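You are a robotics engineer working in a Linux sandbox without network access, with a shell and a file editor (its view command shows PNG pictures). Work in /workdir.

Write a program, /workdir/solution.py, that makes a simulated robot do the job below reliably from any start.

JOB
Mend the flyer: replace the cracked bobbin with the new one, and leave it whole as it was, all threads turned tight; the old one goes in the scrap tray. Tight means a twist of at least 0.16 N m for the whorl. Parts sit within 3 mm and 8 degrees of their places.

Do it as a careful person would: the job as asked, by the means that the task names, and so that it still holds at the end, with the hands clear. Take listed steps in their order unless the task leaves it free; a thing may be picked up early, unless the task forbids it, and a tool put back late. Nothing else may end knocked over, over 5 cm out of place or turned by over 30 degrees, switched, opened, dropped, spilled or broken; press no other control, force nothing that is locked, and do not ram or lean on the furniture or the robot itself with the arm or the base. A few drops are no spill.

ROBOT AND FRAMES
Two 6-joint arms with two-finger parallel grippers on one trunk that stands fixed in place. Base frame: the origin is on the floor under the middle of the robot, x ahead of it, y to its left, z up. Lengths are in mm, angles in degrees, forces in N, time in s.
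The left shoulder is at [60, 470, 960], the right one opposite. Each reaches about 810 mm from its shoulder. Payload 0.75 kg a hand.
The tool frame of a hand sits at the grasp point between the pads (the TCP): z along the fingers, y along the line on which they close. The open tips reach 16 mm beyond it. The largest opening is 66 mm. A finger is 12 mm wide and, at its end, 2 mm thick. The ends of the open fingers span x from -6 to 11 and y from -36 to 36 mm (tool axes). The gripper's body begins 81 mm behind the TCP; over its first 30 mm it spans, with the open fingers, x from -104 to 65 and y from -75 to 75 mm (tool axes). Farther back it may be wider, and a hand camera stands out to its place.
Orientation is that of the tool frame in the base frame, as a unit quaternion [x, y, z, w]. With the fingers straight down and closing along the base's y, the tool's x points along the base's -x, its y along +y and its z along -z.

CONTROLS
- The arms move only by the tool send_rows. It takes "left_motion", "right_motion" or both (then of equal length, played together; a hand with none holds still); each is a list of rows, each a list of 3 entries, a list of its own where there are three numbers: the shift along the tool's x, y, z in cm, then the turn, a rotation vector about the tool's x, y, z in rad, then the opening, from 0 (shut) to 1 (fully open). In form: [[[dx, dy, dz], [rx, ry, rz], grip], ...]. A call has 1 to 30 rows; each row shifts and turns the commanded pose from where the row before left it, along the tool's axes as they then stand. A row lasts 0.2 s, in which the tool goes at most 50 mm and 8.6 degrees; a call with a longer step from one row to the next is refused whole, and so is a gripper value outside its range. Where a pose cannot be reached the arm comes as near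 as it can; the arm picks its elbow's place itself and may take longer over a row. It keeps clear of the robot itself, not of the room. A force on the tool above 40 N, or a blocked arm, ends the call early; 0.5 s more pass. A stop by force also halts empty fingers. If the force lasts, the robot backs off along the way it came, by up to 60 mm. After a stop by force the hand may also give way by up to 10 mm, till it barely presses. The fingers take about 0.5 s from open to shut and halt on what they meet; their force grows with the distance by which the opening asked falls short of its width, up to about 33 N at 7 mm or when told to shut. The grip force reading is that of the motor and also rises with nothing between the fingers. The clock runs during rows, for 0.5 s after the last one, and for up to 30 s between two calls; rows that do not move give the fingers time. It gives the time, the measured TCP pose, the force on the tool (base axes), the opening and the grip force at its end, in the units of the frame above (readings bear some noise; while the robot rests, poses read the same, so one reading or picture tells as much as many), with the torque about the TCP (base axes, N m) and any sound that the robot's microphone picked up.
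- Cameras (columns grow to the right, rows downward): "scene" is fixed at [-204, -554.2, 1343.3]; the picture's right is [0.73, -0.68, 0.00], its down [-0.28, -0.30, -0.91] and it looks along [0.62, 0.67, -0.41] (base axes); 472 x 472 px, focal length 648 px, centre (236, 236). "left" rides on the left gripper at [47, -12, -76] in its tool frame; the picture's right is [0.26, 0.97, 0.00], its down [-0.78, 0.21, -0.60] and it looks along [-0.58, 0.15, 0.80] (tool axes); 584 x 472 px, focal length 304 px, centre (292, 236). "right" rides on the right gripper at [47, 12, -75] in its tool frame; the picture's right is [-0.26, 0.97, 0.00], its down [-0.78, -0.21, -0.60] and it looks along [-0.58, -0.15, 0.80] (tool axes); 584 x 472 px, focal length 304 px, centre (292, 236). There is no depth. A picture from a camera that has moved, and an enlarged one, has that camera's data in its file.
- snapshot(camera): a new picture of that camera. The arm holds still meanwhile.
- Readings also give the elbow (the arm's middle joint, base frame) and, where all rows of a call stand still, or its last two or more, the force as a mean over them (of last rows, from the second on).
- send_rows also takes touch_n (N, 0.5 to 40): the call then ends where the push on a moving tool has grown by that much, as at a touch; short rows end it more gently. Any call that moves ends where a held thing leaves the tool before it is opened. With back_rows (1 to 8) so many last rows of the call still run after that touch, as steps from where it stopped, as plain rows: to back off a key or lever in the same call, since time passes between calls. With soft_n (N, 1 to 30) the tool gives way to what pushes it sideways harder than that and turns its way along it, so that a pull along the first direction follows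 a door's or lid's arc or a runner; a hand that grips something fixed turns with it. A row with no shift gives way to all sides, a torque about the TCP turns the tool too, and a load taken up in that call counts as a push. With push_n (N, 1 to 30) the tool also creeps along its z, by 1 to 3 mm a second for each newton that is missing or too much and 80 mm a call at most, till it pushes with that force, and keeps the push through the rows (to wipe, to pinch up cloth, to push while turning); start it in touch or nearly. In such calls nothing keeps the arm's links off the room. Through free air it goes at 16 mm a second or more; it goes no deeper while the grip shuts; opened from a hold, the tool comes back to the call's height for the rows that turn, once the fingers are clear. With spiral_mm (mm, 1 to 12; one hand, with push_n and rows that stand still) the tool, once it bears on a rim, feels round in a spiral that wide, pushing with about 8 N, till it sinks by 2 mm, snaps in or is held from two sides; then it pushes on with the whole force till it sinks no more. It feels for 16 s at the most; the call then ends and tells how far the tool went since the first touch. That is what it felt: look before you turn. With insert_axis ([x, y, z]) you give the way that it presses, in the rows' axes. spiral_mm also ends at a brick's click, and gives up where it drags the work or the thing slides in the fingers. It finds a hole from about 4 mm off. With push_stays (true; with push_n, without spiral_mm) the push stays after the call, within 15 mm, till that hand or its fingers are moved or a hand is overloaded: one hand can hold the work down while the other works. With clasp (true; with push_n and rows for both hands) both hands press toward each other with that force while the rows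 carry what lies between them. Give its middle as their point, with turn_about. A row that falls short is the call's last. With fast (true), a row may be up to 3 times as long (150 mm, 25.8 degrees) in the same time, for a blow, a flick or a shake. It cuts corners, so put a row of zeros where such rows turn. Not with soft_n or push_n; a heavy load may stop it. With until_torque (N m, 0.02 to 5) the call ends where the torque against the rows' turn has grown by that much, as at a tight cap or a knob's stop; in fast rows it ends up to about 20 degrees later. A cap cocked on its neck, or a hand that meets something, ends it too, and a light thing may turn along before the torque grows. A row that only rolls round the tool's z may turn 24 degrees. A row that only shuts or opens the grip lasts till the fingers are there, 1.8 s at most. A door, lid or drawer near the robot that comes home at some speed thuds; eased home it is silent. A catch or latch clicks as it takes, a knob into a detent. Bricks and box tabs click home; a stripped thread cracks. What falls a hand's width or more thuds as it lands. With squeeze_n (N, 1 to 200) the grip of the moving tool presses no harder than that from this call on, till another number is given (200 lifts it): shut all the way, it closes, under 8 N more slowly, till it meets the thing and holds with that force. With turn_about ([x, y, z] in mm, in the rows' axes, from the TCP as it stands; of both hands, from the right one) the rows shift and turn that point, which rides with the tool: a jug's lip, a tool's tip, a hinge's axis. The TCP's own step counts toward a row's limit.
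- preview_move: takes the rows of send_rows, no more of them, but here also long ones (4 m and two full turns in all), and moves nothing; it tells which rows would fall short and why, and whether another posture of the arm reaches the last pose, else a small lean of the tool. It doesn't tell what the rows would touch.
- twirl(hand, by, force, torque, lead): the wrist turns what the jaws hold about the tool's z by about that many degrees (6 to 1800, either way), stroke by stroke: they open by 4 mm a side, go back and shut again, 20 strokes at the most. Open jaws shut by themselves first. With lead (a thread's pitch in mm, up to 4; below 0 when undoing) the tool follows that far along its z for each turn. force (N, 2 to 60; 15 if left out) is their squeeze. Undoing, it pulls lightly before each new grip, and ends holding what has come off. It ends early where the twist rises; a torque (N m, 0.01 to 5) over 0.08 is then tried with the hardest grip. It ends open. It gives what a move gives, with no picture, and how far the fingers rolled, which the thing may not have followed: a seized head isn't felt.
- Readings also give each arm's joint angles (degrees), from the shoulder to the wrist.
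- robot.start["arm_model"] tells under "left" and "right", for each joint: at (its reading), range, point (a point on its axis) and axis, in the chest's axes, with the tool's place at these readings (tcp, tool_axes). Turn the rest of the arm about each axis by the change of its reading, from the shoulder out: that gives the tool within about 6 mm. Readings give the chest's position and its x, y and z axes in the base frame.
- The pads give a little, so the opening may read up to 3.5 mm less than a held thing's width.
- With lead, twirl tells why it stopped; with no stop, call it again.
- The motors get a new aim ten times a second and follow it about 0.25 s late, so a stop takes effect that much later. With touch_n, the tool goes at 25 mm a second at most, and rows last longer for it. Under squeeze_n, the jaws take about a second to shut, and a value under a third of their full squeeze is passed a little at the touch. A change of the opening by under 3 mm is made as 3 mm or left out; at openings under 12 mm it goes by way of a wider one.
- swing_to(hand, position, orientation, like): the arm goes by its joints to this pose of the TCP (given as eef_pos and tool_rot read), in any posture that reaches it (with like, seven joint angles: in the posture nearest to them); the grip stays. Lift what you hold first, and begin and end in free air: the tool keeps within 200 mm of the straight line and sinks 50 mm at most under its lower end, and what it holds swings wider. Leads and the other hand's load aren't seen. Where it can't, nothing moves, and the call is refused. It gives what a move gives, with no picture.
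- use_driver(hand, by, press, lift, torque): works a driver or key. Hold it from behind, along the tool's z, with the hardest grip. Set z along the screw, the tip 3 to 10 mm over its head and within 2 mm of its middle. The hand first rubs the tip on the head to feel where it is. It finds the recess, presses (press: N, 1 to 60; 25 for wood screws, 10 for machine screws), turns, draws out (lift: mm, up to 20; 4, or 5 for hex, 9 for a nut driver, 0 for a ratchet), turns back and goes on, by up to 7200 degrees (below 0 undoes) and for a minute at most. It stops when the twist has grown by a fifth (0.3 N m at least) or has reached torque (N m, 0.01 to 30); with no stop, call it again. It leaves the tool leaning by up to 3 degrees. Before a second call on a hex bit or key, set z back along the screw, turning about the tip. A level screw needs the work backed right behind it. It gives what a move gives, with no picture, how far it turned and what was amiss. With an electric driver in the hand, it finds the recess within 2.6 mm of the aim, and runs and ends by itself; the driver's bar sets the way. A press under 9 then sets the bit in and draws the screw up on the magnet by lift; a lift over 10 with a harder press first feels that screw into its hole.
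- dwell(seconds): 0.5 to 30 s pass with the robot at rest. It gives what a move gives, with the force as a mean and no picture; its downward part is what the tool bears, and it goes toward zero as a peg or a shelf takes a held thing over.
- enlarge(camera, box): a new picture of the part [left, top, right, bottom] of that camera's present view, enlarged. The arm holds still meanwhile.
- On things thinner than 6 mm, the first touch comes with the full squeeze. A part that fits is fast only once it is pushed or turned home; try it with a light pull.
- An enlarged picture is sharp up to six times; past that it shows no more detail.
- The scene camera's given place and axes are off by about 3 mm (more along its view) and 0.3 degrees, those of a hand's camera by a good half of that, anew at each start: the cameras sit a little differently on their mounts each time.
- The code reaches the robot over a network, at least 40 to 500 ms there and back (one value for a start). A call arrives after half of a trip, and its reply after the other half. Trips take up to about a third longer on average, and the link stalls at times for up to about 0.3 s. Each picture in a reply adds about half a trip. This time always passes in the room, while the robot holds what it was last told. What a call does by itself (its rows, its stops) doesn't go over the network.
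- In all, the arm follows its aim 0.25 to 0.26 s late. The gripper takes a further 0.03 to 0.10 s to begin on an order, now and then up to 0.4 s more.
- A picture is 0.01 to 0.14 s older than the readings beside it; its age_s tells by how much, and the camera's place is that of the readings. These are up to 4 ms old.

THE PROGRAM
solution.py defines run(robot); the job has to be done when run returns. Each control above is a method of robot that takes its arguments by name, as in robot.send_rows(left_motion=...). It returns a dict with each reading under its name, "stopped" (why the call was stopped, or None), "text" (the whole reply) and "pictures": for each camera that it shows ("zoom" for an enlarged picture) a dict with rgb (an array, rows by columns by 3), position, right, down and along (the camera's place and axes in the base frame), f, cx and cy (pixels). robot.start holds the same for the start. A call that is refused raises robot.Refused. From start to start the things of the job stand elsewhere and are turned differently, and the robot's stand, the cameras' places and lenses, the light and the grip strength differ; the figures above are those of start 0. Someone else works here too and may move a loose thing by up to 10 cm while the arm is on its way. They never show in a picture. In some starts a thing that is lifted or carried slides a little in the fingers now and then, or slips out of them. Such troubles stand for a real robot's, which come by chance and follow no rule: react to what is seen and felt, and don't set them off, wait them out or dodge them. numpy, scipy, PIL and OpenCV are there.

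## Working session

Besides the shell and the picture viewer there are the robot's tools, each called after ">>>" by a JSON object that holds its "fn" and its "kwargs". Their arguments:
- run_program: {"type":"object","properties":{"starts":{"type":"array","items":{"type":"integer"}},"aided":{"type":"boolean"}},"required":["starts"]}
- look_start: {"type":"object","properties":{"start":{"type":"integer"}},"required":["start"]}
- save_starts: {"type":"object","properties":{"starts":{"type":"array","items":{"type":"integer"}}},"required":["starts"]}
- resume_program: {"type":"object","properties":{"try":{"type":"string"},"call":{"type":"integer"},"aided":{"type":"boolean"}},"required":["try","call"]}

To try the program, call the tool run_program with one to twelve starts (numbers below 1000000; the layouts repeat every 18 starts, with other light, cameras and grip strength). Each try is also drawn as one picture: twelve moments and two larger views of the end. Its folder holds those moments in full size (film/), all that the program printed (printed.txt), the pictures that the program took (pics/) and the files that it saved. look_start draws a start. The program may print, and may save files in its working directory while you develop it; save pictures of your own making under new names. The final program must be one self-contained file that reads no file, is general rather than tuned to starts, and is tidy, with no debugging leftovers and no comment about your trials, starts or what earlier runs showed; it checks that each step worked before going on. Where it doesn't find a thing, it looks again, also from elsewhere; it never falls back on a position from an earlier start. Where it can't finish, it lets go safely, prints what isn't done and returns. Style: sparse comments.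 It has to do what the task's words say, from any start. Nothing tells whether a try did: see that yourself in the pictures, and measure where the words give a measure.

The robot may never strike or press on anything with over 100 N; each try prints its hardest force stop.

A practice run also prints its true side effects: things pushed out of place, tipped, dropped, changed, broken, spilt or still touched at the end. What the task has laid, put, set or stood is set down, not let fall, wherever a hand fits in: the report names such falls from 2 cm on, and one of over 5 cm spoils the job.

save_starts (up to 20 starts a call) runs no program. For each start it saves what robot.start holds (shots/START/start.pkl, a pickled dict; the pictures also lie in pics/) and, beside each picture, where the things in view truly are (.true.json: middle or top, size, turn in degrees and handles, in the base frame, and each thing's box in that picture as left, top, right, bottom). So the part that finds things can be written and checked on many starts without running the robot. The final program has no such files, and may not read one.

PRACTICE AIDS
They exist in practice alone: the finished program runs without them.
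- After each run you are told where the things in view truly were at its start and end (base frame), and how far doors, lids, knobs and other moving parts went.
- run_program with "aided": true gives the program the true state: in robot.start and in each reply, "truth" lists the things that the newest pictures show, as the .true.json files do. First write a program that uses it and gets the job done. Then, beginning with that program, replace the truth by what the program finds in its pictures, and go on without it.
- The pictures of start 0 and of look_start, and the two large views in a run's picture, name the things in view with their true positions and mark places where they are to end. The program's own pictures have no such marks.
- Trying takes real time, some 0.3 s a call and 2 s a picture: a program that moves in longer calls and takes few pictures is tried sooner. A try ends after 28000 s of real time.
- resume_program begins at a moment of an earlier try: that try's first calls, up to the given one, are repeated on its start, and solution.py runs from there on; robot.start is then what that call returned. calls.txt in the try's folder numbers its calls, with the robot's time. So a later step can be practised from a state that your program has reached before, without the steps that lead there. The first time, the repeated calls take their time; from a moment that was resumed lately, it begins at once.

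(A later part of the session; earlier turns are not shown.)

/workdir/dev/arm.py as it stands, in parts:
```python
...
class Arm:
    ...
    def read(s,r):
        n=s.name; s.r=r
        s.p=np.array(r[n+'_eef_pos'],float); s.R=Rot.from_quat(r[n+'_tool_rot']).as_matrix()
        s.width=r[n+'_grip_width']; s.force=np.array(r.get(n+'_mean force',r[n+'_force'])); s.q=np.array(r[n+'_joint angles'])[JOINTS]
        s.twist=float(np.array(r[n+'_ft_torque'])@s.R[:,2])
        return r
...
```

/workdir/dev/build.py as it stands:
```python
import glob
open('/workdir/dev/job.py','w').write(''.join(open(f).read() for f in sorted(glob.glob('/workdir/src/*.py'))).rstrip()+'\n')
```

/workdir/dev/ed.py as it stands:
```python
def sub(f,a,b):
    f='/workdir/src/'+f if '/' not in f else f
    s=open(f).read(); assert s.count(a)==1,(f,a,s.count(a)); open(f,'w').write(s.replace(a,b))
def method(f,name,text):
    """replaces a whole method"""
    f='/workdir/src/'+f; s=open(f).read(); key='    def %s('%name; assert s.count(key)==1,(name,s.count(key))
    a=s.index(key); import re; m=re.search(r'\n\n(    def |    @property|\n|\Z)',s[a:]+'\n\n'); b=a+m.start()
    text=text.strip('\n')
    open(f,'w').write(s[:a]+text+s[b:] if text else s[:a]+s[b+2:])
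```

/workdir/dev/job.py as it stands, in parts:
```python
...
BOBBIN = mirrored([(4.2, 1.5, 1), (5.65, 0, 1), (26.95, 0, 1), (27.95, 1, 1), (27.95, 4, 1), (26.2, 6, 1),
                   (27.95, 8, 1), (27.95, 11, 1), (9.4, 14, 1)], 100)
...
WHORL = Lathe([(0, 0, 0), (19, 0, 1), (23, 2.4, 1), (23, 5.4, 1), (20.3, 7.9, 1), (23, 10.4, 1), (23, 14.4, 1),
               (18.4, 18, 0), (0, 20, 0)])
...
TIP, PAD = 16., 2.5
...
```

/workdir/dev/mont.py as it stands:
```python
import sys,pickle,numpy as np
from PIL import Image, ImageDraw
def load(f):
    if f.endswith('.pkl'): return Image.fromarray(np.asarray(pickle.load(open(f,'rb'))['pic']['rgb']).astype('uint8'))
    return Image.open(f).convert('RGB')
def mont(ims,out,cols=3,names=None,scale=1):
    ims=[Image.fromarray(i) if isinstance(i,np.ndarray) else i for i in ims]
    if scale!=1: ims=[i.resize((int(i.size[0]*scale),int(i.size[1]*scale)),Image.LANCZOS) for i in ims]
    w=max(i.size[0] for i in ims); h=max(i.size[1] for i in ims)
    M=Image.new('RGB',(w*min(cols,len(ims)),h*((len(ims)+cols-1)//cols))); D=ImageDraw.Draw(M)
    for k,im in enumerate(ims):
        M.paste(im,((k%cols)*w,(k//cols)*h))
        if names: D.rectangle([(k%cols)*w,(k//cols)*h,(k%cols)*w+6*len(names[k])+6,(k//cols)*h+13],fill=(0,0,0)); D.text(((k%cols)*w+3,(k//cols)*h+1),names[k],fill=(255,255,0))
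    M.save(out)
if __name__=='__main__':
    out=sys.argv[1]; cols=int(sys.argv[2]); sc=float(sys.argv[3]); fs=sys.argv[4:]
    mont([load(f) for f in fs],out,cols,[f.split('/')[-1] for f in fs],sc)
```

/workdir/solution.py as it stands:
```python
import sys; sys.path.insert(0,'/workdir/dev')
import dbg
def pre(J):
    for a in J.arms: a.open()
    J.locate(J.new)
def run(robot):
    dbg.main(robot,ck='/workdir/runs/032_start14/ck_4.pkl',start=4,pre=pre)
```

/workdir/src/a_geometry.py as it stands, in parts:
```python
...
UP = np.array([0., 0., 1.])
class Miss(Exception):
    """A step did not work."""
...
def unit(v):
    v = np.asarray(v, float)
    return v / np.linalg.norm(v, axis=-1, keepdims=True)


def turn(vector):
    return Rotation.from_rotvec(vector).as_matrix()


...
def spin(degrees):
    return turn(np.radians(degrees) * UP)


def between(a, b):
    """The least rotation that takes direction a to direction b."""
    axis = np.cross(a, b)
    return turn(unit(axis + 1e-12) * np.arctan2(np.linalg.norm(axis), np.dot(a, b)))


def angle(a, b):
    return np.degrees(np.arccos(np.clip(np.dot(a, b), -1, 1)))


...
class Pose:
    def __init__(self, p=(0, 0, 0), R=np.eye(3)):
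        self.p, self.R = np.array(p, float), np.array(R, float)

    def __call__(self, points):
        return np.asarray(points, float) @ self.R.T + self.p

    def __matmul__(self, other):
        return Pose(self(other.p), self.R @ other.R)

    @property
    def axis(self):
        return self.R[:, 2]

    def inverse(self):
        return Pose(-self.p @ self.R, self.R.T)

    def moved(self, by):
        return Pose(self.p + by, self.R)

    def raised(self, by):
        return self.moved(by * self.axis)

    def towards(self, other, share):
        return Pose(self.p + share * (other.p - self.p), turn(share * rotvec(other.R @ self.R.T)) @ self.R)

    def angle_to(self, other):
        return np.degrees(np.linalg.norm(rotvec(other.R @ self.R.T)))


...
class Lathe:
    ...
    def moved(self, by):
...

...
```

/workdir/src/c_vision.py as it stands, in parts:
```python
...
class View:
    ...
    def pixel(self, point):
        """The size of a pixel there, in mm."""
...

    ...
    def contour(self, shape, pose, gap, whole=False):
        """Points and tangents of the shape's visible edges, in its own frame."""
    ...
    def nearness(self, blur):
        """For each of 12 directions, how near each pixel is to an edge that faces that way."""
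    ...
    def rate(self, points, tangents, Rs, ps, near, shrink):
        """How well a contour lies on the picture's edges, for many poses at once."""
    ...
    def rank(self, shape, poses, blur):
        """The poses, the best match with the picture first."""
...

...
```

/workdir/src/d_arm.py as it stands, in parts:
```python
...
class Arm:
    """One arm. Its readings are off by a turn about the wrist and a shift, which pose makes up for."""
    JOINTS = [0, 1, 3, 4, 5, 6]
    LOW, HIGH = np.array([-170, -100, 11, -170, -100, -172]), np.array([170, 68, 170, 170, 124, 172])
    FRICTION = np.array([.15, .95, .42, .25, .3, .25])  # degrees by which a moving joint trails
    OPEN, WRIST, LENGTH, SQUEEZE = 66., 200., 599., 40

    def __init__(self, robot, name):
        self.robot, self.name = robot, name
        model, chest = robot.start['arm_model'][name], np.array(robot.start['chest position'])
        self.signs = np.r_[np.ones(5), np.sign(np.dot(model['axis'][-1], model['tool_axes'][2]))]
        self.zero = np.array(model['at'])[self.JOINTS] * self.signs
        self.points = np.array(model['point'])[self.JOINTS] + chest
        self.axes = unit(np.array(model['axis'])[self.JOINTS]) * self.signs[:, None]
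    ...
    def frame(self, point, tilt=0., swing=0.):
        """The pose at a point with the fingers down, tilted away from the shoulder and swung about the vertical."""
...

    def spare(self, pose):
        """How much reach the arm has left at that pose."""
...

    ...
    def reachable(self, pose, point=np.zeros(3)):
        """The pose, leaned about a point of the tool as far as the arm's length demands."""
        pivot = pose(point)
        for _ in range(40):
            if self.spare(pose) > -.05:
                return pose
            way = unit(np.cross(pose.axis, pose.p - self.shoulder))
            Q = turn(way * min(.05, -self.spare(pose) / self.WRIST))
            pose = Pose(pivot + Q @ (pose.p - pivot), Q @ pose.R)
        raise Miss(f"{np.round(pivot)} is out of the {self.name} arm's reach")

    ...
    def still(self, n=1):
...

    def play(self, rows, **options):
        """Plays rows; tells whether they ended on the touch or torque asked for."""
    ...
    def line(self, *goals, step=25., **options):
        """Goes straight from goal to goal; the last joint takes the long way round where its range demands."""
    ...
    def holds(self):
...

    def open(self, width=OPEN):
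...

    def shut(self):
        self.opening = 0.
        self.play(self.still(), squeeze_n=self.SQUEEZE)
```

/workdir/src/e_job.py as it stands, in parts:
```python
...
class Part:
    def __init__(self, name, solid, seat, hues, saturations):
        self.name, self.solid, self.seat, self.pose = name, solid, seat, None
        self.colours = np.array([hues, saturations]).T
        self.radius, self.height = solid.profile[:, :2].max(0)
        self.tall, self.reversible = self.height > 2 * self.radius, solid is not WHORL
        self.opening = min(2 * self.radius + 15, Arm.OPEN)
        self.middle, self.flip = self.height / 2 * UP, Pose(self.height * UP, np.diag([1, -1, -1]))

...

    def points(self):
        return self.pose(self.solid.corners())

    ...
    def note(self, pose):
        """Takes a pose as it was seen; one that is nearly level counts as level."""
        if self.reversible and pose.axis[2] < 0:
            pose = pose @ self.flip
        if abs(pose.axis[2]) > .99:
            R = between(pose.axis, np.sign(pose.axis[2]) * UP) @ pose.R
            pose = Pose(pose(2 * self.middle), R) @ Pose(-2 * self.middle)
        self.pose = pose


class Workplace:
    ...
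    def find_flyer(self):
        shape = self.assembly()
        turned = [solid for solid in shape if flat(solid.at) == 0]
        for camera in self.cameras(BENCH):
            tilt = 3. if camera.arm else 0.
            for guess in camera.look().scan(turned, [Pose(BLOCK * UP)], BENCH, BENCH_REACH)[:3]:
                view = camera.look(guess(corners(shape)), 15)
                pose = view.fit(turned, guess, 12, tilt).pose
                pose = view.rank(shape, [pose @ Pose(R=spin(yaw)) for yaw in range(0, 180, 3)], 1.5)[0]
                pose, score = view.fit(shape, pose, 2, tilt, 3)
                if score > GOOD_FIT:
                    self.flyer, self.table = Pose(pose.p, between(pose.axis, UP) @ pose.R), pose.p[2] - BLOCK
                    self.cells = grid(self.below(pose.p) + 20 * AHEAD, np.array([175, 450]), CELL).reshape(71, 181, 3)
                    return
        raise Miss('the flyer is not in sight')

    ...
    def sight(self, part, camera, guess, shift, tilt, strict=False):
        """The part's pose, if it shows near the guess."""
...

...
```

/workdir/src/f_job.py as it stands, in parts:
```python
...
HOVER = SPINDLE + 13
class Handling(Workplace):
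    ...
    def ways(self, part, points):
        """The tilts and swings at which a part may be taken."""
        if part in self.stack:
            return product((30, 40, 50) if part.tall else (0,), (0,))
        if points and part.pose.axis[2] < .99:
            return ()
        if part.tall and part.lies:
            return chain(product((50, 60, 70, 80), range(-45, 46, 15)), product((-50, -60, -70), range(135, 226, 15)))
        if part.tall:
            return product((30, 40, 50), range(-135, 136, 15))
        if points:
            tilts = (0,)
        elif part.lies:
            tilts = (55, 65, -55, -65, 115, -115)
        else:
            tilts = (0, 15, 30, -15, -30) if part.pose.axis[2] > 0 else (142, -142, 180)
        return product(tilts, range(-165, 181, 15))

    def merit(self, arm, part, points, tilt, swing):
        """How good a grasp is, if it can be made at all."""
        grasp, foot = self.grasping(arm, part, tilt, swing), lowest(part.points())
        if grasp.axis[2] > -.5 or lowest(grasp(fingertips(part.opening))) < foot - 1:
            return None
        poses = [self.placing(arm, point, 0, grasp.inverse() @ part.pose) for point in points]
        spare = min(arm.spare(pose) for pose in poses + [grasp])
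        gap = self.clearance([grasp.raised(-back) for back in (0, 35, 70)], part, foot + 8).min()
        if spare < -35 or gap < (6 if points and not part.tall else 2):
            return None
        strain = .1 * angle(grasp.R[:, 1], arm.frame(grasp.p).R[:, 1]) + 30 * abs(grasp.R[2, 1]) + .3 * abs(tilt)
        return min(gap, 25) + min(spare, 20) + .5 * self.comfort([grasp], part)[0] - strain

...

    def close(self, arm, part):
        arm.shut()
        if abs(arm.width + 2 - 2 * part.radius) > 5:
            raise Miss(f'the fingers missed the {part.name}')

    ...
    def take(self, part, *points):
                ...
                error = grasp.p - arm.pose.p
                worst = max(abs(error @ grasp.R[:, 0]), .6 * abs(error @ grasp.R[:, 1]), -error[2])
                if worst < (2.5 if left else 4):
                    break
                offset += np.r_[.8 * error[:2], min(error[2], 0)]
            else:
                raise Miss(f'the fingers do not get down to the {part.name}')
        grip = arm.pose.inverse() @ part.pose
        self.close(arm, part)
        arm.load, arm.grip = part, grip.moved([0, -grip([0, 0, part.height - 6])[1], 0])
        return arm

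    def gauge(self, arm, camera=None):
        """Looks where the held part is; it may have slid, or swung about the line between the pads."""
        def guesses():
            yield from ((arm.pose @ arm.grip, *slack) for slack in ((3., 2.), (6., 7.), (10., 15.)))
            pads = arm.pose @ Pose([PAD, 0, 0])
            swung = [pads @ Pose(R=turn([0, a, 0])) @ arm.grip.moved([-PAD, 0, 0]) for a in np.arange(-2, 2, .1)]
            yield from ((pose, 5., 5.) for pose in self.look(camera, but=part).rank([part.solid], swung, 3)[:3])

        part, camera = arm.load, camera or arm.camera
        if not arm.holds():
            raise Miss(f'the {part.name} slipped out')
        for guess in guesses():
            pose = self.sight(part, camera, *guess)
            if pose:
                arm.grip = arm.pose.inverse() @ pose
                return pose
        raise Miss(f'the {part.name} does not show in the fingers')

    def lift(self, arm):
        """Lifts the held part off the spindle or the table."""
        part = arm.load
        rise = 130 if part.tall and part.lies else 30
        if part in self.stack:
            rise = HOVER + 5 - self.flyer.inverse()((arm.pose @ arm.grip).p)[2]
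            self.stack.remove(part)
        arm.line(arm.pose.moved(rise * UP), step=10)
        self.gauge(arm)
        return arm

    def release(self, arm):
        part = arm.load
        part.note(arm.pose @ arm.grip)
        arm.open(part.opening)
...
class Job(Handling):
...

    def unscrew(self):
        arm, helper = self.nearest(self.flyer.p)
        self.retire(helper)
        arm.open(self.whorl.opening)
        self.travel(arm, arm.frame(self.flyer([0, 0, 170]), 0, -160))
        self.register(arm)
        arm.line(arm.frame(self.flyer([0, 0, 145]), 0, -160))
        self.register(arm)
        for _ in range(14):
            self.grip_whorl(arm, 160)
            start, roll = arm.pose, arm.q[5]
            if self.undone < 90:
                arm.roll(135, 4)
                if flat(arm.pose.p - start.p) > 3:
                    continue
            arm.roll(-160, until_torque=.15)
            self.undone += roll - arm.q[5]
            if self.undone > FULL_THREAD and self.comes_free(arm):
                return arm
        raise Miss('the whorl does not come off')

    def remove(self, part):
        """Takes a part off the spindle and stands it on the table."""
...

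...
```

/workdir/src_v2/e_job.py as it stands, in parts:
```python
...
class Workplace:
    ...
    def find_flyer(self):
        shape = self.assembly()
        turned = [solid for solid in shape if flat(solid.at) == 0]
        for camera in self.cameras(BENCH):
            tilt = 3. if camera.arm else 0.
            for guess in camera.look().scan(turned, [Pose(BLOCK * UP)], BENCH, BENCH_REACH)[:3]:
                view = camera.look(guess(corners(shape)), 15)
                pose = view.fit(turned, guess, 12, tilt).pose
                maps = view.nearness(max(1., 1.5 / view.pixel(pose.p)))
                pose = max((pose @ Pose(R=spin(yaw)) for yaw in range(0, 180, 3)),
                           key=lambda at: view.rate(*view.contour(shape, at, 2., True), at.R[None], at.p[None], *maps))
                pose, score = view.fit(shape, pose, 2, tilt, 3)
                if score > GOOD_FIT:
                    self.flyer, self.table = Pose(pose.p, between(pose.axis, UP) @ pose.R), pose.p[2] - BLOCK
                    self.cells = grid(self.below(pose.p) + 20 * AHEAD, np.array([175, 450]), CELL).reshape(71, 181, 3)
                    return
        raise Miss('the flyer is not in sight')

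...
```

```bash
cd /workdir; grep -v "    ~ " runs/033_start14/log.txt | cut -c1-170 | head -60
```

```text
[167 345s] > locate new bobbin
[169 348s] f169_1 solids 9 score 0.22 p [433.9  161.33 847.5 ] d [ 4.37 -2.45  7.61] rot [-0.26 -0.05 -0.85]
[170 348s] f170_2 solids 9 score 0.24 p [432.   162.24 838.04] d [ 2.47 -1.54 -1.85] rot [ 0.25  0.7  -0.37]
[171 348s] f171_3 solids 9 score 0.24 p [437.06 158.87 837.98] d [ 7.53 -4.91 -1.92] rot [-0.23 -0.05 -2.17]
[172 348s] f172_4 solids 9 score 0.25 p [426.3  166.72 853.96] d [-3.23  2.94 14.06] rot [-0.16  0.02  1.75]
[174 354s] f174_5 solids 8 score 0.62 p [429.87 163.43 840.07] d [ 0.34 -0.35  0.18] rot [0.17 0.61 0.49]
[175 358s] > find new bobbin
[176 358s] f176_6 solids 1 score 0.05 p [535.5  238.71 784.11] d [ 0.94 -1.68  2.69] rot [-0.07  1.23  0.  ]
[178 358s] f178_7 solids 1 score 0.17 p [627.25 179.51 787.63] d [-5.47  7.01  5.73] rot [-0.03  0.56  0.  ]
[179 358s] f179_8 solids 1 score 0.15 p [414.43 181.22 796.15] d [ 1.97 -7.59 14.26] rot [-1.02  0.81  0.  ]
[180 358s] f180_9 solids 1 score 0.14 p [460.87 103.34 779.88] d [ 2.04 -0.54 -2.02] rot [-0.59 -0.43 -0.  ]
[181 358s] f181_10 solids 1 score 0.82 p [653.6  196.46 807.43] d [ 0.4  -4.04 -2.42] rot [-89.45  53.2   89.89]
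[181 358s] < find [629.72 240.39 807.67] [-0.48  0.88  0.  ] ([629.0, 239.0, 807.0], -151.0, 90)
[181 358s] ==== STEP 4 fit the new bobbin
[181 358s] > take new bobbin [429.5 163.8 979.9]
[181 358s] > plan new bobbin 
[181 358s] < plan None
[181 358s] > take new bobbin
[181 358s] > plan new bobbin 
[181 358s] < plan ('left', (-50, 165))
[184 370s] > aimed left new bobbin -50 165 6
[185 370s] f185_11 solids 1 score 0.66 p [652.71 205.41 800.78] d [-0.89  8.96 -6.65] rot [-89.26  52.63  90.7 ]
[185 370s] < aimed tool off [-11.41   5.06 -64.28]
[186 372s] > aimed left new bobbin -50 165 2
[187 372s] f187_12 solids 1 score 0.65 p [652.24 204.81 800.94] d [-0.47 -0.6   0.15] rot [-89.2   52.65  90.73]
[187 372s] < aimed tool off [ -2.08   1.82 -33.35]
[191 378s] > close left new bobbin
[192 380s] < close w 52.5 grip N 23.7 (array([49.31,  1.6 , 81.45]), array([-0.49, -0.02, -0.87]))
[192 380s] > lift left
[194 383s] f194_13 solids 1 score 0.31 p [652.58 201.68 912.13] d [  2.18  -2.6  -11.68] rot [-86.46  49.57  94.22]
[195 383s] f195_14 solids 1 score 0.29 p [657.54 207.95 916.09] d [ 7.14  3.66 -7.73] rot [-91.33  47.83  95.85]
[196 383s] f196_15 solids 1 score 0.35 p [652.86 199.43 911.54] d [  2.46  -4.85 -12.27] rot [-85.73  49.75  94.07]
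[198 383s] f198_16 solids 1 score 0.09 p [621.75 298.08 831.05] d [  0.9  -11.97  -5.04] rot [-12.03  -8.41 135.51]
[199 383s] f199_17 solids 1 score 0.12 p [613.29 307.93 827.06] d [ -2.78  -9.96 -10.79] rot [  0.96 -13.99 135.33]
[200 383s] f200_18 solids 1 score 0.10 p [633.76 291.24 830.46] d [  8.29 -10.73  -4.77] rot [-18.5   -9.38 134.23]
[200 383s] ! lift the new bobbin does not show in the fingers
[200 383s] ! take the new bobbin does not show in the fingers
[200 383s] > let_go 
[202 389s] > park left
[202 389s] > free_spot left
[202 389s] < free_spot (array([449.53, 268.78, 781.9 ]), 90)
[205 399s] f205_19 solids 1 score 0.05 p [448.04 267.84 921.03] d [-1.83 -1.53  3.77] rot [   0.29    0.28 -102.28]
[206 399s] f206_20 solids 1 score 0.20 p [450.02 237.23 921.88] d [  0.15 -32.13   4.63] rot [  -7.05  -12.6  -101.77]
[207 399s] f207_21 solids 1 score 0.25 p [449.77 236.61 918.36] d [ -0.11 -32.75   1.1 ] rot [  -7.71  -10.29 -101.87]
[209 399s] f209_22 solids 1 score 0.16 p [406.68 200.11 956.33] d [-8.66 -4.36  4.18] rot [-65.54 -24.22 -92.2 ]
[210 399s] f210_23 solids 1 score 0.13 p [418.16 215.42 937.48] d [-0.12  5.48 -7.69] rot [-47.26 -21.51 -96.28]
[211 399s] f211_24 solids 1 score 0.17 p [412.12 196.9  956.93] d [-0.62 -2.74 -2.79] rot [-63.91 -28.21 -91.19]
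[211 399s] > stand left [449.5 268.8 781.9] 90
[217 411s] f217_25 solids 1 score 0.07 p [448.61 261.88 778.94] d [-1.37 -7.76 -0.5 ] rot [   0.7    -0.03 -102.07]
[219 411s] f219_26 solids 1 score 0.11 p [446.25 203.81 774.57] d [-5.49  0.64 -7.33] rot [-0.35 -0.82 -0.  ]
[220 411s] f220_27 solids 1 score 0.17 p [398.05 166.66 777.32] d [-2.69 -2.92 -4.58] rot [-1.22  1.64 -0.  ]
[221 411s] f221_28 solids 1 score 0.12 p [367.71 255.76 784.25] d [-4.1  -1.64  2.35] rot [-0.88  1.71  0.  ]
[222 411s] f222_29 solids 1 score 0.32 p [288.24 184.52 792.99] d [ -6.33  -7.26 -16.85] rot [-40.28  81.44  41.44]
[223 411s] f223_30 solids 1 score 0.65 p [342.17 254.61 796.15] d [ -9.76  -4.94 -13.7 ] rot [-40.26  81.36  41.48]
[223 411s] < stand [372.52 294.31 797.74] [0.61 0.79 0.03] ([375.0, 281.0, 807.0], 142.0, 90)
[224 424s] > locate new bobbin
[226 427s] f226_31 solids 9 score 0.22 p [428.6  164.52 840.2 ] d [-0.93  0.74  0.31] rot [-0.2  -0.21 -0.38]
[227 427s] f227_32 solids 9 score 0.21 p [431.92 163.16 847.97] d [ 2.39 -0.62  8.07] rot [ 1.16 -0.53 -0.58]
[228 427s] f228_33 solids 9 score 0.24 p [430.68 163.01 847.79] d [ 1.15 -0.77  7.89] rot [ 1.26  2.03 -1.62]
[229 427s] f229_34 solids 9 score 0.25 p [427.62 165.06 851.18] d [-1.91  1.28 11.29] rot [0.44 0.93 1.05]
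```

```bash
cd /workdir/runs/033_start14; ls pics | sed -n 1,400p | grep -i "19[0-9]\|20[0-9]\|24[0-9]\|25[0-9]" | grep png | tr '\n' ' '; cd /workdir; python3 dev/mont.py /tmp/m.png 3 0.8 runs/033_start14/f187_12.jpg runs/033_start14/f194_13.jpg runs/033_start14/f196_15.jpg runs/033_start14/f198_16.jpg runs/033_start14/f205_19.jpg runs/033_start14/f209_22.jpg;  grep -v "    ~ " runs/033_start14/log.txt | cut -c1-170 | sed -n 60,110p
```

```text
259_zoom.png [229 427s] f229_34 solids 9 score 0.25 p [427.62 165.06 851.18] d [-1.91  1.28 11.29] rot [0.44 0.93 1.05]
[231 432s] f231_35 solids 8 score 0.65 p [431.83 162.18 837.98] d [ 2.3  -1.6  -1.91] rot [-0.18 -0.15 -1.2 ]
[232 435s] > find new bobbin
[233 435s] f233_36 solids 1 score 0.72 p [344.38 244.54 808.15] d [  2.21 -10.07  12.  ] rot [-40.4   82.99  40.51]
[233 435s] < find [375.25 283.87 808.37] [0.62 0.79 0.  ] ([375.0, 281.0, 807.0], 142.0, 90)
[233 435s] > take new bobbin [429.5 163.8 979.9]
[233 435s] > plan new bobbin 
[233 435s] < plan None
[233 435s] > take new bobbin
[233 435s] > plan new bobbin 
[233 435s] < plan ('left', (70, 0))
[236 442s] > aimed left new bobbin 70 0 6
[237 442s] f237_37 solids 1 score 0.61 p [343.61 246.67 801.48] d [-0.77  2.12 -6.67] rot [-41.18  80.64  42.69]
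[237 442s] < aimed tool off [  1.17  -7.91 -69.89]
[238 445s] > aimed left new bobbin 70 0 2
[239 445s] f239_38 solids 1 score 0.64 p [342.88 245.68 801.84] d [-0.74 -0.99  0.36] rot [-41.2   80.91  42.51]
[239 445s] < aimed tool off [ -2.95  -0.45 -33.85]
[241 449s] > close left new bobbin
[242 450s] < close w 52.8 grip N 23.2 (array([-69.19,  -0.08,  60.08]), array([ 0.76,  0.  , -0.65]))
[242 450s] > lift left
[244 454s] f244_39 solids 1 score 0.77 p [342.22 244.74 931.7 ] d [-1.29 -0.9  -0.15] rot [-40.78  81.48  42.31]
[244 454s] < lift w 52.8 grip N 23.7 (array([92.46,  0.79, 33.37]), array([-0.94, -0.01, -0.34]))
[244 454s] > park left
[244 454s] > free_spot left
[244 454s] < free_spot (array([464.53, 313.78, 781.9 ]), -90)
[247 465s] f247_40 solids 1 score 0.60 p [464.   314.39 916.95] d [-0.58 -1.05  1.16] rot [  -0.08   -0.02 -111.23]
[247 465s] > stand left [464.5 313.8 781.9] -90
[253 474s] f253_41 solids 1 score 0.61 p [469.69 320.72 770.61] d [ 4.87  5.47 -9.04] rot [   1.03    3.26 -111.05]
[253 474s] < stand [471.17 315.87 820.48] [0. 0. 1.] ([477.0, 312.0, 830.0], -8.0, 180)
[253 474s] > plan new bobbin 
[253 474s] < plan ('left', (30, 0))
[256 483s] > aimed left new bobbin 30 0 6
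[257 483s] f257_42 solids 1 score 0.67 p [473.39 319.03 782.9 ] d [ 2.23  3.16 12.41] rot [   1.25   -0.09 -111.08]
[257 483s] < aimed tool off [  6.67  -2.   -52.21]
[258 485s] > aimed left new bobbin 30 0 2
[259 485s] f259_43 solids 1 score 0.74 p [473.13 318.26 782.54] d [ 1.33  0.16 -0.34] rot [   1.27   -0.11 -111.08]
[259 485s] < aimed tool off [ -0.37   2.71 -31.64]
[263 491s] > close left new bobbin
[264 493s] < close w 53.5 grip N 22.4 (array([90.96,  0.61, 34.08]), array([-0.94, -0.01, -0.35]))
[264 493s] > lift left
[266 495s] f266_44 solids 1 score 0.78 p [470.73 318.79 810.46] d [ 1.1  -0.31  0.27] rot [   0.9    -0.31 -110.77]
[266 495s] < lift w 53.1 grip N 22.8 (array([48.23,  0.53, 81.5 ]), array([-0.48, -0.01, -0.88]))
[266 495s] > slip_on left 0.0
[267 500s] > assist left
[269 504s] f269_45 solids 8 score 0.64 p [429.16 159.04 839.45] d [-0.37 -4.74 -0.44] rot [-0.1 -0.2  0.9]
[270 504s] f270_46 solids 1 score 0.53 p [435.43 166.11 993.73] d [ 5.57  0.19 -1.45] rot [   0.83   -0.03 -129.79]
[272 508s] f272_47 solids 8 score 0.64 p [431.39 169.4  837.14] d [ 1.85  5.62 -2.76] rot [-0.35  0.74  0.18]
[273 508s] f273_48 solids 1 score 0.54 p [431.75 160.36 995.65] d [-3.68 -5.75  1.92] rot [   1.36   -0.45 -129.79]
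[273 508s] < assist [0.5  0.86 0.  ] [-6.4   6.37 -1.76]
[273 508s] > held left
[274 508s] f274_49 solids 1 score 0.55 p [433.78 163.75 995.64] d [ 2.03  3.39 -0.01] rot [   1.33   -0.52 -129.79]
```

View /tmp/m.png

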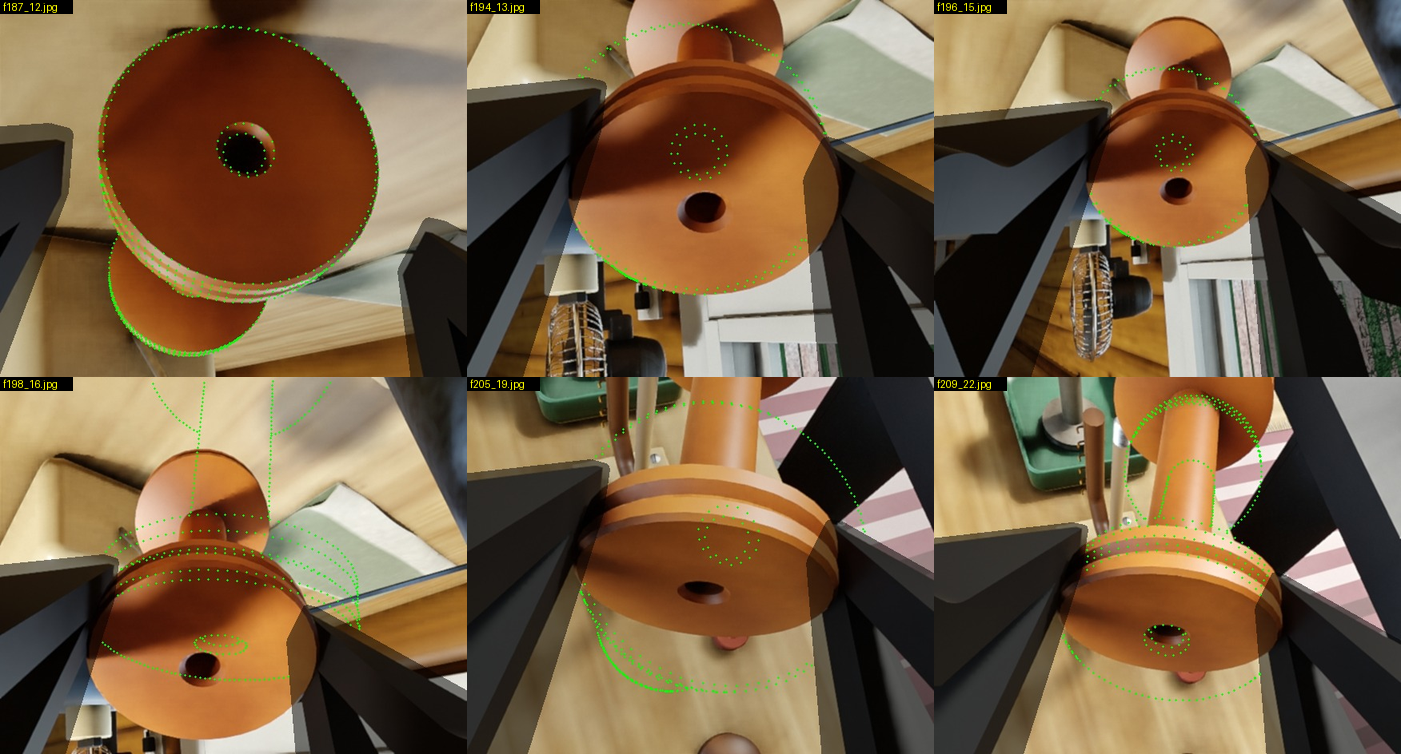

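```bash
cd /workdir; cat > /tmp/e.py <<'EOF'
import sys; sys.path.insert(0,'dev')
from ed import *
method('c_vision.py','rank','')
sub('e_job.py','''                pose = view.rank(shape, [pose @ Pose(R=spin(yaw)) for yaw in range(0, 180, 3)], 1.5)[0]
''','''                maps = view.nearness(max(1., 1.5 / view.pixel(pose.p)))
                pose = max((pose @ Pose(R=spin(yaw)) for yaw in range(0, 180, 3)),
                           key=lambda at: view.rate(*view.contour(shape, at, 2., True), at.R[None], at.p[None], *maps))
''')
sub('a_geometry.py','''    def towards(self, other, share):''','''    def turned(self, Q, pivot):
        return Pose(pivot + Q @ (self.p - pivot), Q @ self.R)

    def towards(self, other, share):''')
sub('d_arm.py','''            Q = turn(way * min(.05, -self.spare(pose) / self.WRIST))
            pose = Pose(pivot + Q @ (pose.p - pivot), Q @ pose.R)
''','''            pose = pose.turned(turn(way * min(.05, -self.spare(pose) / self.WRIST)), pivot)
''')
sub('d_arm.py','''    def shut(self):
        self.opening = 0.
        self.play(self.still(), squeeze_n=self.SQUEEZE)''','''    def shut(self, lightly=False):
        self.opening = 0.
        self.play(self.still(), squeeze_n=4 if lightly else 40)''')
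sub('d_arm.py','''    OPEN, WRIST, LENGTH, SQUEEZE = 66., 200., 599., 40''','''    OPEN, WRIST, LENGTH = 66., 200., 599.''')
sub('e_job.py','''            R = between(pose.axis, np.sign(pose.axis[2]) * UP) @ pose.R
            pose = Pose(pose(2 * self.middle), R) @ Pose(-2 * self.middle)
''','''            pose = pose.turned(between(pose.axis, np.sign(pose.axis[2]) * UP), pose(2 * self.middle))
''')
sub('e_job.py','''    def points(self):''','''    @property
    def toppled(self):
        return self.tall and self.lies

    def points(self):''')
sub('f_job.py','''        if part.tall and part.lies:
            return chain(product((50, 60, 70, 80), range(-45, 46, 15)), product((-50, -60, -70), range(135, 226, 15)))
''','''        if part.toppled:
            tilts = np.array([60, 75, 90, 105])
            return chain(product(tilts, range(-30, 31, 15)), product(-tilts, range(150, 211, 15)))
''')
sub('f_job.py','''        strain = .1 * angle(grasp.R[:, 1], arm.frame(grasp.p).R[:, 1]) + 30 * abs(grasp.R[2, 1]) + .3 * abs(tilt)
''','''        strain = (.1 * angle(grasp.R[:, 1], arm.frame(grasp.p).R[:, 1]) + 30 * abs(grasp.R[2, 1])
                  + .3 * abs(abs(tilt) - 90 * part.toppled))
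''')
sub('f_job.py','''    def close(self, arm, part):
        arm.shut()
''','''    def close(self, arm, part, lightly=False):
        arm.shut(lightly)
''')
sub('f_job.py','''        self.close(arm, part)
        arm.load''','''        self.close(arm, part, part.toppled)
        arm.load''')
method('f_job.py','gauge','''    def gauge(self, arm, camera=None):
        """Looks where the held part is; it may have slid, or swung about the line between the pads."""
        part, guess = arm.load, arm.pose @ arm.grip
        if not arm.holds():
            raise Miss(f'the {part.name} slipped out')
        swings = [0, 0, 0] + [25, -25, 50, -50, 75, -75, 100, -100] * part.tall
        for count, swing in enumerate(swings):
            swung = guess.turned(turn(np.radians(swing) * arm.pose.R[:, 1]), arm.pose([PAD, 0, 0]))
            pose = self.sight(part, camera or arm.camera, swung, *((3., 2.), (6., 7.), (10., 15.))[min(count, 2)])
            if pose:
                arm.grip = arm.pose.inverse() @ pose
                return pose
        raise Miss(f'the {part.name} does not show in the fingers')
''')
method('f_job.py','lift','''    def lift(self, arm):
        """Lifts the held part off the spindle or the table; a toppled bobbin, held lightly, swings upright."""
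        part, rise = arm.load, 120 if arm.load.toppled else 30
        if part in self.stack:
            rise = HOVER + 5 - self.flyer.inverse()((arm.pose @ arm.grip).p)[2]
            self.stack.remove(part)
        arm.line(arm.pose.moved(rise * UP), step=10)
        if part.toppled:
            arm.shut()
            hanging = unit([1, 0, 1] * (UP @ arm.pose.R))
            arm.grip = arm.grip.turned(between(arm.grip.axis, hanging), arm.grip([0, 0, part.height - 6]))
        self.gauge(arm)
        return arm
''')
EOF
python3 /tmp/e.py && python3 dev/build.py; grep -n "def \|unscrew" src/f_job.py | sed -n 1,3p; python3 - <<'EOF'
import re
s=open('/workdir/src/f_job.py').read()
i=s.index('def unscrew'); print(s[i-700:i+100])
EOF
```

```text
9:    def placing(self, arm, point, swing=0., grip=None):
16:    def setting(self, arm, point, swing):
25:    def grasping(self, arm, part, tilt, swing):
t is on the spindle."""
        rise = THREAD * np.clip(self.undone / FULL_THREAD, 0, 1)
        arm.open(self.whorl.opening)
        arm.roll(roll)
        arm.settle(arm.frame(self.flyer([0, 0, self.whorl.seat + rise + 12]), 0, -roll), .8, 4)
        self.close(arm, self.whorl)

    def comes_free(self, arm):
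        """Pulls lightly on the whorl."""
        start = arm.pose
        for least in (4, 11):
            arm.line(arm.pose.moved(13 * UP), step=7)
            if arm.pose.p[2] < start.p[2] + least:
                arm.relax()
                return False
        arm.load, arm.grip = self.whorl, start.inverse() @ self.flyer.raised(self.whorl.seat + THREAD)
        return True

    def unscrew(self):
        arm, helper = self.nearest(self.flyer.p)
        self.retire(helper)
    
```

>>> {"fn": "resume_program", "kwargs": {"try": "032_start14", "call": 216, "aided": true}}

```text
start 14: the program crashed; ended at 385 s after 31 calls; force stops 0; side effects: flyer bobbin is still touched; picture: runs/034_start14/film.png
truly, at the start (base frame, mm): new bobbin middle [534.0, 238.0, 830.0], turned 157.0 degrees; leather collar middle [430.0, 160.0, 945.0], turned -90.0 degrees; whorl middle [430.0, 160.0, 963.0], turned -90.0 degrees; cracked bobbin middle [430.0, 160.0, 888.0], turned -90.0 degrees; scrap tray inside top [415.0, -5.0, 784.0], turned -90.0 degrees; scrap tray middle [415.0, -5.0, 795.0], turned -90.0 degrees; cake of yarn middle [480.0, -185.0, 807.0], turned -90.0 degrees; cake of yarn middle [440.0, -305.0, 807.0], turned -90.0 degrees; yarn winder crank middle [650.0, -65.0, 882.0], turned to 0.0 degrees (shut 0.0, open 360.0)
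truly, at the end (base frame, mm): new bobbin middle [630.0, 251.0, 887.0], turned -74.0 degrees; leather collar middle [390.0, 257.0, 787.0], turned -50.0 degrees; whorl middle [422.0, 344.0, 790.0], turned -38.0 degrees; cracked bobbin middle [419.0, 1.0, 834.0], turned -48.0 degrees; scrap tray inside top [415.0, -5.0, 784.0], turned -90.0 degrees; cone of yarn middle [710.0, 340.0, 871.0], turned -90.0 degrees; dusting cloth middle [900.0, 174.0, 781.0], its own corners [[1021.0, 114.0, 781.0], [1020.0, 116.0, 783.0], [781.0, 119.0, 783.0], [781.0, 116.0, 781.0]], 52% lying open; yarn winder crank middle [650.0, -65.0, 882.0], turned to 0.0 degrees (shut 0.0, open 360.0); scrap tray middle [415.0, -5.0, 795.0], turned -90.0 degrees; fifth handwork table drawer middle [501.0, -35.0, 655.0], slid to 0.0 (shut 0.0, open 340.0)
truly, parts that move: yarn winder crank turns from 0 (shut) to 360 (open) degrees: 0 at the start, 0 to 0 on the way, 0 at the end; fifth handwork table drawer slides from 0 (shut) to 340 (open) mm: 0 at the start, 0 to 0 on the way, 0 at the end
Traceback (most recent call last):
  File "solution.py", line 7, in run
    dbg.main(robot,ck='/workdir/runs/032_start14/ck_4.pkl',start=4,pre=pre)
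    ~~~~~~~~^^^^^^^^^^^^^^^^^^^^^^^^^^^^^^^^^^^^^^^^^^^^^^^^^^^^^^^^^^^^^^^
  File "/workdir/dev/dbg.py", line 124, in main
    G['drop']=None; i in drops and arm_drop(); log('==== STEP',i,steps[i][0]); J.attempt(*steps[i][1:]); checkpoint('%d'%(i+1),J)
                                                                               ~~~~~~~~~^^^^^^^^^^^^^^^
  File "/workdir/dev/job.py", line 1393, in attempt
    return step()
  File "/workdir/dev/job.py", line 1404, in <lambda>
    ('fit the new bobbin', lambda: self.mount(self.new), self.new),
                                   ~~~~~~~~~~^^^^^^^^^^
  File "/workdir/dev/job.py", line 1321, in mount
    arm = self.lift(self.take(part, self.flyer([0, 0, HOVER if part.tall else SPINDLE])))
                    ~~~~~~~~~^^^^^^^^^^^^^^^^^^^^^^^^^^^^^^^^^^^^^^^^^^^^^^^^^^^^^^^^^^^
  File "/workdir/dev/dbg.py", line 70, in g
    try: r=f(s,*a,**k)
           ~^^^^^^^^^^
  File "/workdir/dev/job.py", line 1052, in take
    self.park(self.lift(self.take(part)))
              ~~~~~~~~~^^^^^^^^^^^^^^^^^
  File "/workdir/dev/dbg.py", line 70, in g
    try: r=f(s,*a,**k)
           ~^^^^^^^^^^
  File "/workdir/dev/job.py", line 1107, in lift
    self.gauge(arm)
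    ~~~~~~~~~~^^^^^
  File "/workdir/dev/job.py", line 1087, in gauge
    swings = [0, 0, 0] + [25, -25, 50, -50, 75, -75, 100, -100] * part.tall
                         ~~~~~~~~~~~~~~~~~~~~~~~~~~~~~~~~~~~~~~~^~~~~~~~~~~
TypeError: can't multiply sequence by non-int of type 'numpy.bool'
```

```bash
cd /workdir; grep -v "    ~ " runs/034_start14/log.txt | cut -c1-170 | sed -n 13,60p
```

```text
[181 357s] < find [629.7  240.41 807.69] [-0.48  0.88  0.  ] ([629.0, 239.0, 807.0], -151.0, 90)
[181 357s] ==== STEP 4 fit the new bobbin
[181 357s] > take new bobbin [429.5 163.8 979.9]
[181 357s] > plan new bobbin 
[181 357s] < plan None
[181 357s] > take new bobbin
[181 357s] > plan new bobbin 
[181 357s] < plan ('left', (np.int64(-60), 165))
[184 369s] > aimed left new bobbin  165 6
[185 369s] f185_11 solids 1 score 0.68 p [651.22 203.31 805.76] d [-2.36  6.82 -1.68] rot [-90.64  51.88  91.31]
[185 369s] < aimed tool off [ -8.23   5.9  -61.32]
[186 372s] > aimed left new bobbin  165 2
[187 372s] f187_12 solids 1 score 0.67 p [650.51 202.59 806.05] d [-0.71 -0.72  0.29] rot [-90.67  51.92  91.3 ]
[187 372s] < aimed tool off [ -2.1    3.3  -34.78]
[191 378s] > close left new bobbin 
[192 380s] < close w 53.1 grip N 4.6 (array([49.31,  1.6 , 81.45]), array([-0.49, -0.02, -0.87]))
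[192 380s] > lift left
```

```bash
cd /workdir; python3 - <<'EOF'
import sys; sys.path.insert(0,'dev')
from ed import *
sub('e_job.py','self.tall, self.reversible = self.height > 2 * self.radius, solid is not WHORL','self.tall, self.reversible = solid is BOBBIN, solid is not WHORL')
EOF
python3 dev/build.py
```

```text
(no output)
```

>>> {"fn": "resume_program", "kwargs": {"try": "032_start14", "call": 216, "aided": true}}

```text
start 14: the program crashed; ended at 386 s after 32 calls; force stops 0; side effects: flyer bobbin is still touched; picture: runs/035_start14/film.png
truly, at the start (base frame, mm): new bobbin middle [534.0, 238.0, 830.0], turned 157.0 degrees; leather collar middle [430.0, 160.0, 945.0], turned -90.0 degrees; whorl middle [430.0, 160.0, 963.0], turned -90.0 degrees; cracked bobbin middle [430.0, 160.0, 888.0], turned -90.0 degrees; scrap tray inside top [415.0, -5.0, 784.0], turned -90.0 degrees; scrap tray middle [415.0, -5.0, 795.0], turned -90.0 degrees; cake of yarn middle [480.0, -185.0, 807.0], turned -90.0 degrees; cake of yarn middle [440.0, -305.0, 807.0], turned -90.0 degrees; yarn winder crank middle [650.0, -65.0, 882.0], turned to 0.0 degrees (shut 0.0, open 360.0)
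truly, at the end (base frame, mm): new bobbin middle [635.0, 254.0, 887.0], turned -75.0 degrees; leather collar middle [390.0, 257.0, 787.0], turned -50.0 degrees; whorl middle [422.0, 344.0, 790.0], turned -38.0 degrees; cracked bobbin middle [419.0, 1.0, 834.0], turned -48.0 degrees; scrap tray inside top [415.0, -5.0, 784.0], turned -90.0 degrees; cone of yarn middle [710.0, 340.0, 871.0], turned -90.0 degrees; dusting cloth middle [900.0, 174.0, 781.0], its own corners [[1021.0, 114.0, 781.0], [1020.0, 116.0, 783.0], [781.0, 119.0, 783.0], [781.0, 116.0, 781.0]], 52% lying open; yarn winder crank middle [650.0, -65.0, 882.0], turned to 0.0 degrees (shut 0.0, open 360.0); scrap tray middle [415.0, -5.0, 795.0], turned -90.0 degrees; fifth handwork table drawer middle [501.0, -35.0, 655.0], slid to 0.0 (shut 0.0, open 340.0)
truly, parts that move: yarn winder crank turns from 0 (shut) to 360 (open) degrees: 0 at the start, 0 to 0 on the way, 0 at the end; fifth handwork table drawer slides from 0 (shut) to 340 (open) mm: 0 at the start, 0 to 0 on the way, 0 at the end
Traceback (most recent call last):
  File "solution.py", line 7, in run
    dbg.main(robot,ck='/workdir/runs/032_start14/ck_4.pkl',start=4,pre=pre)
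    ~~~~~~~~^^^^^^^^^^^^^^^^^^^^^^^^^^^^^^^^^^^^^^^^^^^^^^^^^^^^^^^^^^^^^^^
  File "/workdir/dev/dbg.py", line 124, in main
    G['drop']=None; i in drops and arm_drop(); log('==== STEP',i,steps[i][0]); J.attempt(*steps[i][1:]); checkpoint('%d'%(i+1),J)
                                                                               ~~~~~~~~~^^^^^^^^^^^^^^^
  File "/workdir/dev/job.py", line 1393, in attempt
    return step()
  File "/workdir/dev/job.py", line 1404, in <lambda>
    ('fit the new bobbin', lambda: self.mount(self.new), self.new),
                                   ~~~~~~~~~~^^^^^^^^^^
  File "/workdir/dev/job.py", line 1321, in mount
    arm = self.lift(self.take(part, self.flyer([0, 0, HOVER if part.tall else SPINDLE])))
                    ~~~~~~~~~^^^^^^^^^^^^^^^^^^^^^^^^^^^^^^^^^^^^^^^^^^^^^^^^^^^^^^^^^^^
  File "/workdir/dev/dbg.py", line 70, in g
    try: r=f(s,*a,**k)
           ~^^^^^^^^^^
  File "/workdir/dev/job.py", line 1052, in take
    self.park(self.lift(self.take(part)))
              ~~~~~~~~~^^^^^^^^^^^^^^^^^
  File "/workdir/dev/dbg.py", line 70, in g
    try: r=f(s,*a,**k)
           ~^^^^^^^^^^
  File "/workdir/dev/job.py", line 1107, in lift
    self.gauge(arm)
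    ~~~~~~~~~~^^^^^
  File "/workdir/dev/job.py", line 1087, in gauge
    swings = [0, 0, 0] + [25, -25, 50, -50, 75, -75, 100, -100] * part.tall
                         ~~~~~~~~~~~~~~~~~~~~~~~~~~~~~~~~~~~~~~~^~~~~~~~~~~
TypeError: can't multiply sequence by non-int of type 'numpy.bool'
```

```bash
cd /workdir; grep -v "    ~ " runs/035_start14/log.txt | cut -c1-170 | sed -n 28,60p
```

```text
[193 381s] < close w 53.1 grip N 4.7 (array([49.31,  1.6 , 81.45]), array([-0.49, -0.02, -0.87]))
[193 381s] > lift left
```

```bash
cd /workdir; sed -i 's/^    J.locate(J.new)/    for p in J.parts: p.tall=bool(p.tall)\n    J.locate(J.new)/' solution.py
```

```text
(no output)
```

>>> {"fn": "resume_program", "kwargs": {"try": "032_start14", "call": 216, "aided": true}}

```text
start 14: the program crashed; ended at 478 s after 99 calls; force stops 0; side effects: none; picture: runs/036_start14/film.png
truly, at the start (base frame, mm): new bobbin middle [534.0, 238.0, 830.0], turned 157.0 degrees; leather collar middle [430.0, 160.0, 945.0], turned -90.0 degrees; whorl middle [430.0, 160.0, 963.0], turned -90.0 degrees; cracked bobbin middle [430.0, 160.0, 888.0], turned -90.0 degrees; scrap tray inside top [415.0, -5.0, 784.0], turned -90.0 degrees; scrap tray middle [415.0, -5.0, 795.0], turned -90.0 degrees; cake of yarn middle [480.0, -185.0, 807.0], turned -90.0 degrees; cake of yarn middle [440.0, -305.0, 807.0], turned -90.0 degrees; yarn winder crank middle [650.0, -65.0, 882.0], turned to 0.0 degrees (shut 0.0, open 360.0)
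truly, at the end (base frame, mm): new bobbin middle [430.0, 160.0, 888.0], turned -41.0 degrees; leather collar middle [390.0, 257.0, 787.0], turned -50.0 degrees; whorl middle [422.0, 344.0, 790.0], turned -38.0 degrees; cracked bobbin middle [419.0, 1.0, 834.0], turned -48.0 degrees; scrap tray inside top [415.0, -5.0, 784.0], turned -90.0 degrees; scrap tray middle [415.0, -5.0, 795.0], turned -90.0 degrees; cone of yarn middle [710.0, 340.0, 871.0], turned -90.0 degrees; fifth handwork table drawer middle [501.0, -35.0, 655.0], slid to 0.0 (shut 0.0, open 340.0); yarn winder crank middle [650.0, -65.0, 882.0], turned to 0.0 degrees (shut 0.0, open 360.0)
truly, parts that move: yarn winder crank turns from 0 (shut) to 360 (open) degrees: 0 at the start, 0 to 0 on the way, 0 at the end; fifth handwork table drawer slides from 0 (shut) to 340 (open) mm: 0 at the start, 0 to 0 on the way, 0 at the end
_start14/ck_4.pkl',start=4,pre=pre)
    ~~~~~~~~^^^^^^^^^^^^^^^^^^^^^^^^^^^^^^^^^^^^^^^^^^^^^^^^^^^^^^^^^^^^^^^
  File "/workdir/dev/dbg.py", line 124, in main
    G['drop']=None; i in drops and arm_drop(); log('==== STEP',i,steps[i][0]); J.attempt(*steps[i][1:]); checkpoint('%d'%(i+1),J)
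                                                                               ~~~~~~~~~^^^^^^^^^^^^^^^
  File "/workdir/dev/job.py", line 1393, in attempt
    return step()
  File "/workdir/dev/job.py", line 1405, in <lambda>
    ('put the collar back', lambda: self.mount(self.collar), self.collar),
                                    ~~~~~~~~~~^^^^^^^^^^^^^
  File "/workdir/dev/job.py", line 1321, in mount
    arm = self.lift(self.take(part, self.flyer([0, 0, HOVER if part.tall else SPINDLE])))
                    ~~~~~~~~~^^^^^^^^^^^^^^^^^^^^^^^^^^^^^^^^^^^^^^^^^^^^^^^^^^^^^^^^^^^
  File "/workdir/dev/dbg.py", line 70, in g
    try: r=f(s,*a,**k)
           ~^^^^^^^^^^
  File "/workdir/dev/job.py", line 1052, in take
    self.park(self.lift(self.take(part)))
                        ~~~~~~~~~^^^^^^
  File "/workdir/dev/dbg.py", line 70, in g
    try: r=f(s,*a,**k)
           ~^^^^^^^^^^
  File "/workdir/dev/job.py", line 1078, in take
    self.close(arm, part, part.toppled)
    ~~~~~~~~~~^^^^^^^^^^^^^^^^^^^^^^^^^
  File "/workdir/dev/dbg.py", line 67, in g
    desc=' '.join(getattr(x,'name',None) or (str(np.round(x,1)) if isinstance(x,(np.ndarray,int,float)) else '') for x in a)
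  File "/workdir/dev/dbg.py", line 67, in <genexpr>
    desc=' '.join(getattr(x,'name',None) or (str(np.round(x,1)) if isinstance(x,(np.ndarray,int,float)) else '') for x in a)
                                                 ~~~~~~~~^^^^^
    return _wrapfunc(a, 'round', decimals=decimals, out=out)
    return _wrapit(obj, method, *args, **kwds)
    result = getattr(arr, method)(*args, **kwds)
numpy._core._exceptions._UFuncOutputCastingError: Cannot cast ufunc 'multiply' output from dtype('float64') to dtype('bool') with casting rule 'same_kind'
```

```bash
cd /workdir; grep -v "    ~ " runs/036_start14/log.txt | cut -c1-170 | sed -n 28,50p
```

```text
[190 375s] < close w 53.1 grip N 4.5 (array([49.31,  1.6 , 81.45]), array([-0.49, -0.02, -0.87]))
[190 375s] > lift left
[193 380s] f193_13 solids 1 score 0.08 p [625.29 296.38 824.03] d [ 0.28  1.34 -5.92] rot [-11.22 -15.   134.53]
[194 380s] f194_14 solids 1 score 0.09 p [628.26 292.75 830.14] d [ 3.25 -2.29  0.19] rot [-17.75 -12.9  134.77]
[195 380s] f195_15 solids 1 score 0.13 p [637.54 291.13 817.9 ] d [ 12.53  -3.91 -12.05] rot [-15.45 -14.49 134.6 ]
[196 380s] f196_16 solids 1 score 0.15 p [587.09 337.67 868.55] d [-15.76   9.07  30.04] rot [ 41.4  -50.22 125.94]
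[197 380s] f197_17 solids 1 score 0.68 p [652.86 234.89 851.  ] d [  9.7  -24.29  12.43] rot [-50.18  17.83 125.54]
[197 380s] < lift w 52.5 grip N 22.3 (array([-18.36,  -0.47,  96.26]), array([ 0.18,  0.  , -0.98]))
[197 380s] > park left
[197 380s] > free_spot left
[197 380s] < free_spot (array([464.53, 328.78, 781.9 ]), 0)
[199 389s] f199_18 solids 1 score 0.10 p [464.57 329.55 917.2 ] d [1.05 2.8  3.33] rot [ -0.53  -3.53 178.72]
[200 389s] f200_19 solids 1 score 0.24 p [476.23 320.31 923.56] d [12.71 -6.43  9.68] rot [-11.71   4.69 178.31]
[201 389s] f201_20 solids 1 score 0.26 p [477.01 320.24 917.46] d [13.49 -6.51  3.59] rot [-11.62   3.98 178.32]
[202 389s] f202_21 solids 1 score 0.66 p [419.19 343.03 922.68] d [-4.89  2.17  0.88] rot [ 43.83 -15.21 172.78]
[202 389s] > stand left [464.5 328.8 781.9] 0
[208 399s] f208_22 solids 1 score 0.71 p [468.03 329.23 781.78] d [ 1.35  0.18 -0.41] rot [ -1.78  -1.24 179.24]
[208 399s] < stand [466.04 327.85 831.75] [ 0. -0.  1.] ([471.0, 322.0, 830.0], -21.0, 180)
[208 399s] > plan new bobbin 
[208 399s] < plan ('left', (30, 0))
[211 404s] > aimed left new bobbin 30 0 6
[212 404s] f212_23 solids 1 score 0.70 p [468.11 329.01 782.54] d [2.08 1.16 0.78] rot [ -1.71  -0.81 179.24]
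[212 404s] < aimed tool off [  2.36   0.26 -63.09]
```

```bash
cd /workdir; python3 - <<'EOF'
import sys; sys.path.insert(0,'dev')
from ed import *
sub('f_job.py','''        if part.toppled:
            arm.shut()
''','''        if part.toppled:
            arm.play(arm.still(50))
            arm.shut()
''')
sub('/workdir/dev/dbg.py',"str(np.round(x,1)) if isinstance(x,(np.ndarray,int,float))","str(np.round(1.*x,1)) if isinstance(x,(np.ndarray,int,float,np.integer))")
EOF
python3 dev/build.py; grep -n "> find new" runs/032_start15/log.txt
```

```text
18:[19 35s] > find new bobbin
91:[65 131s] > find new bobbin
273:[182 311s] > find new bobbin
```

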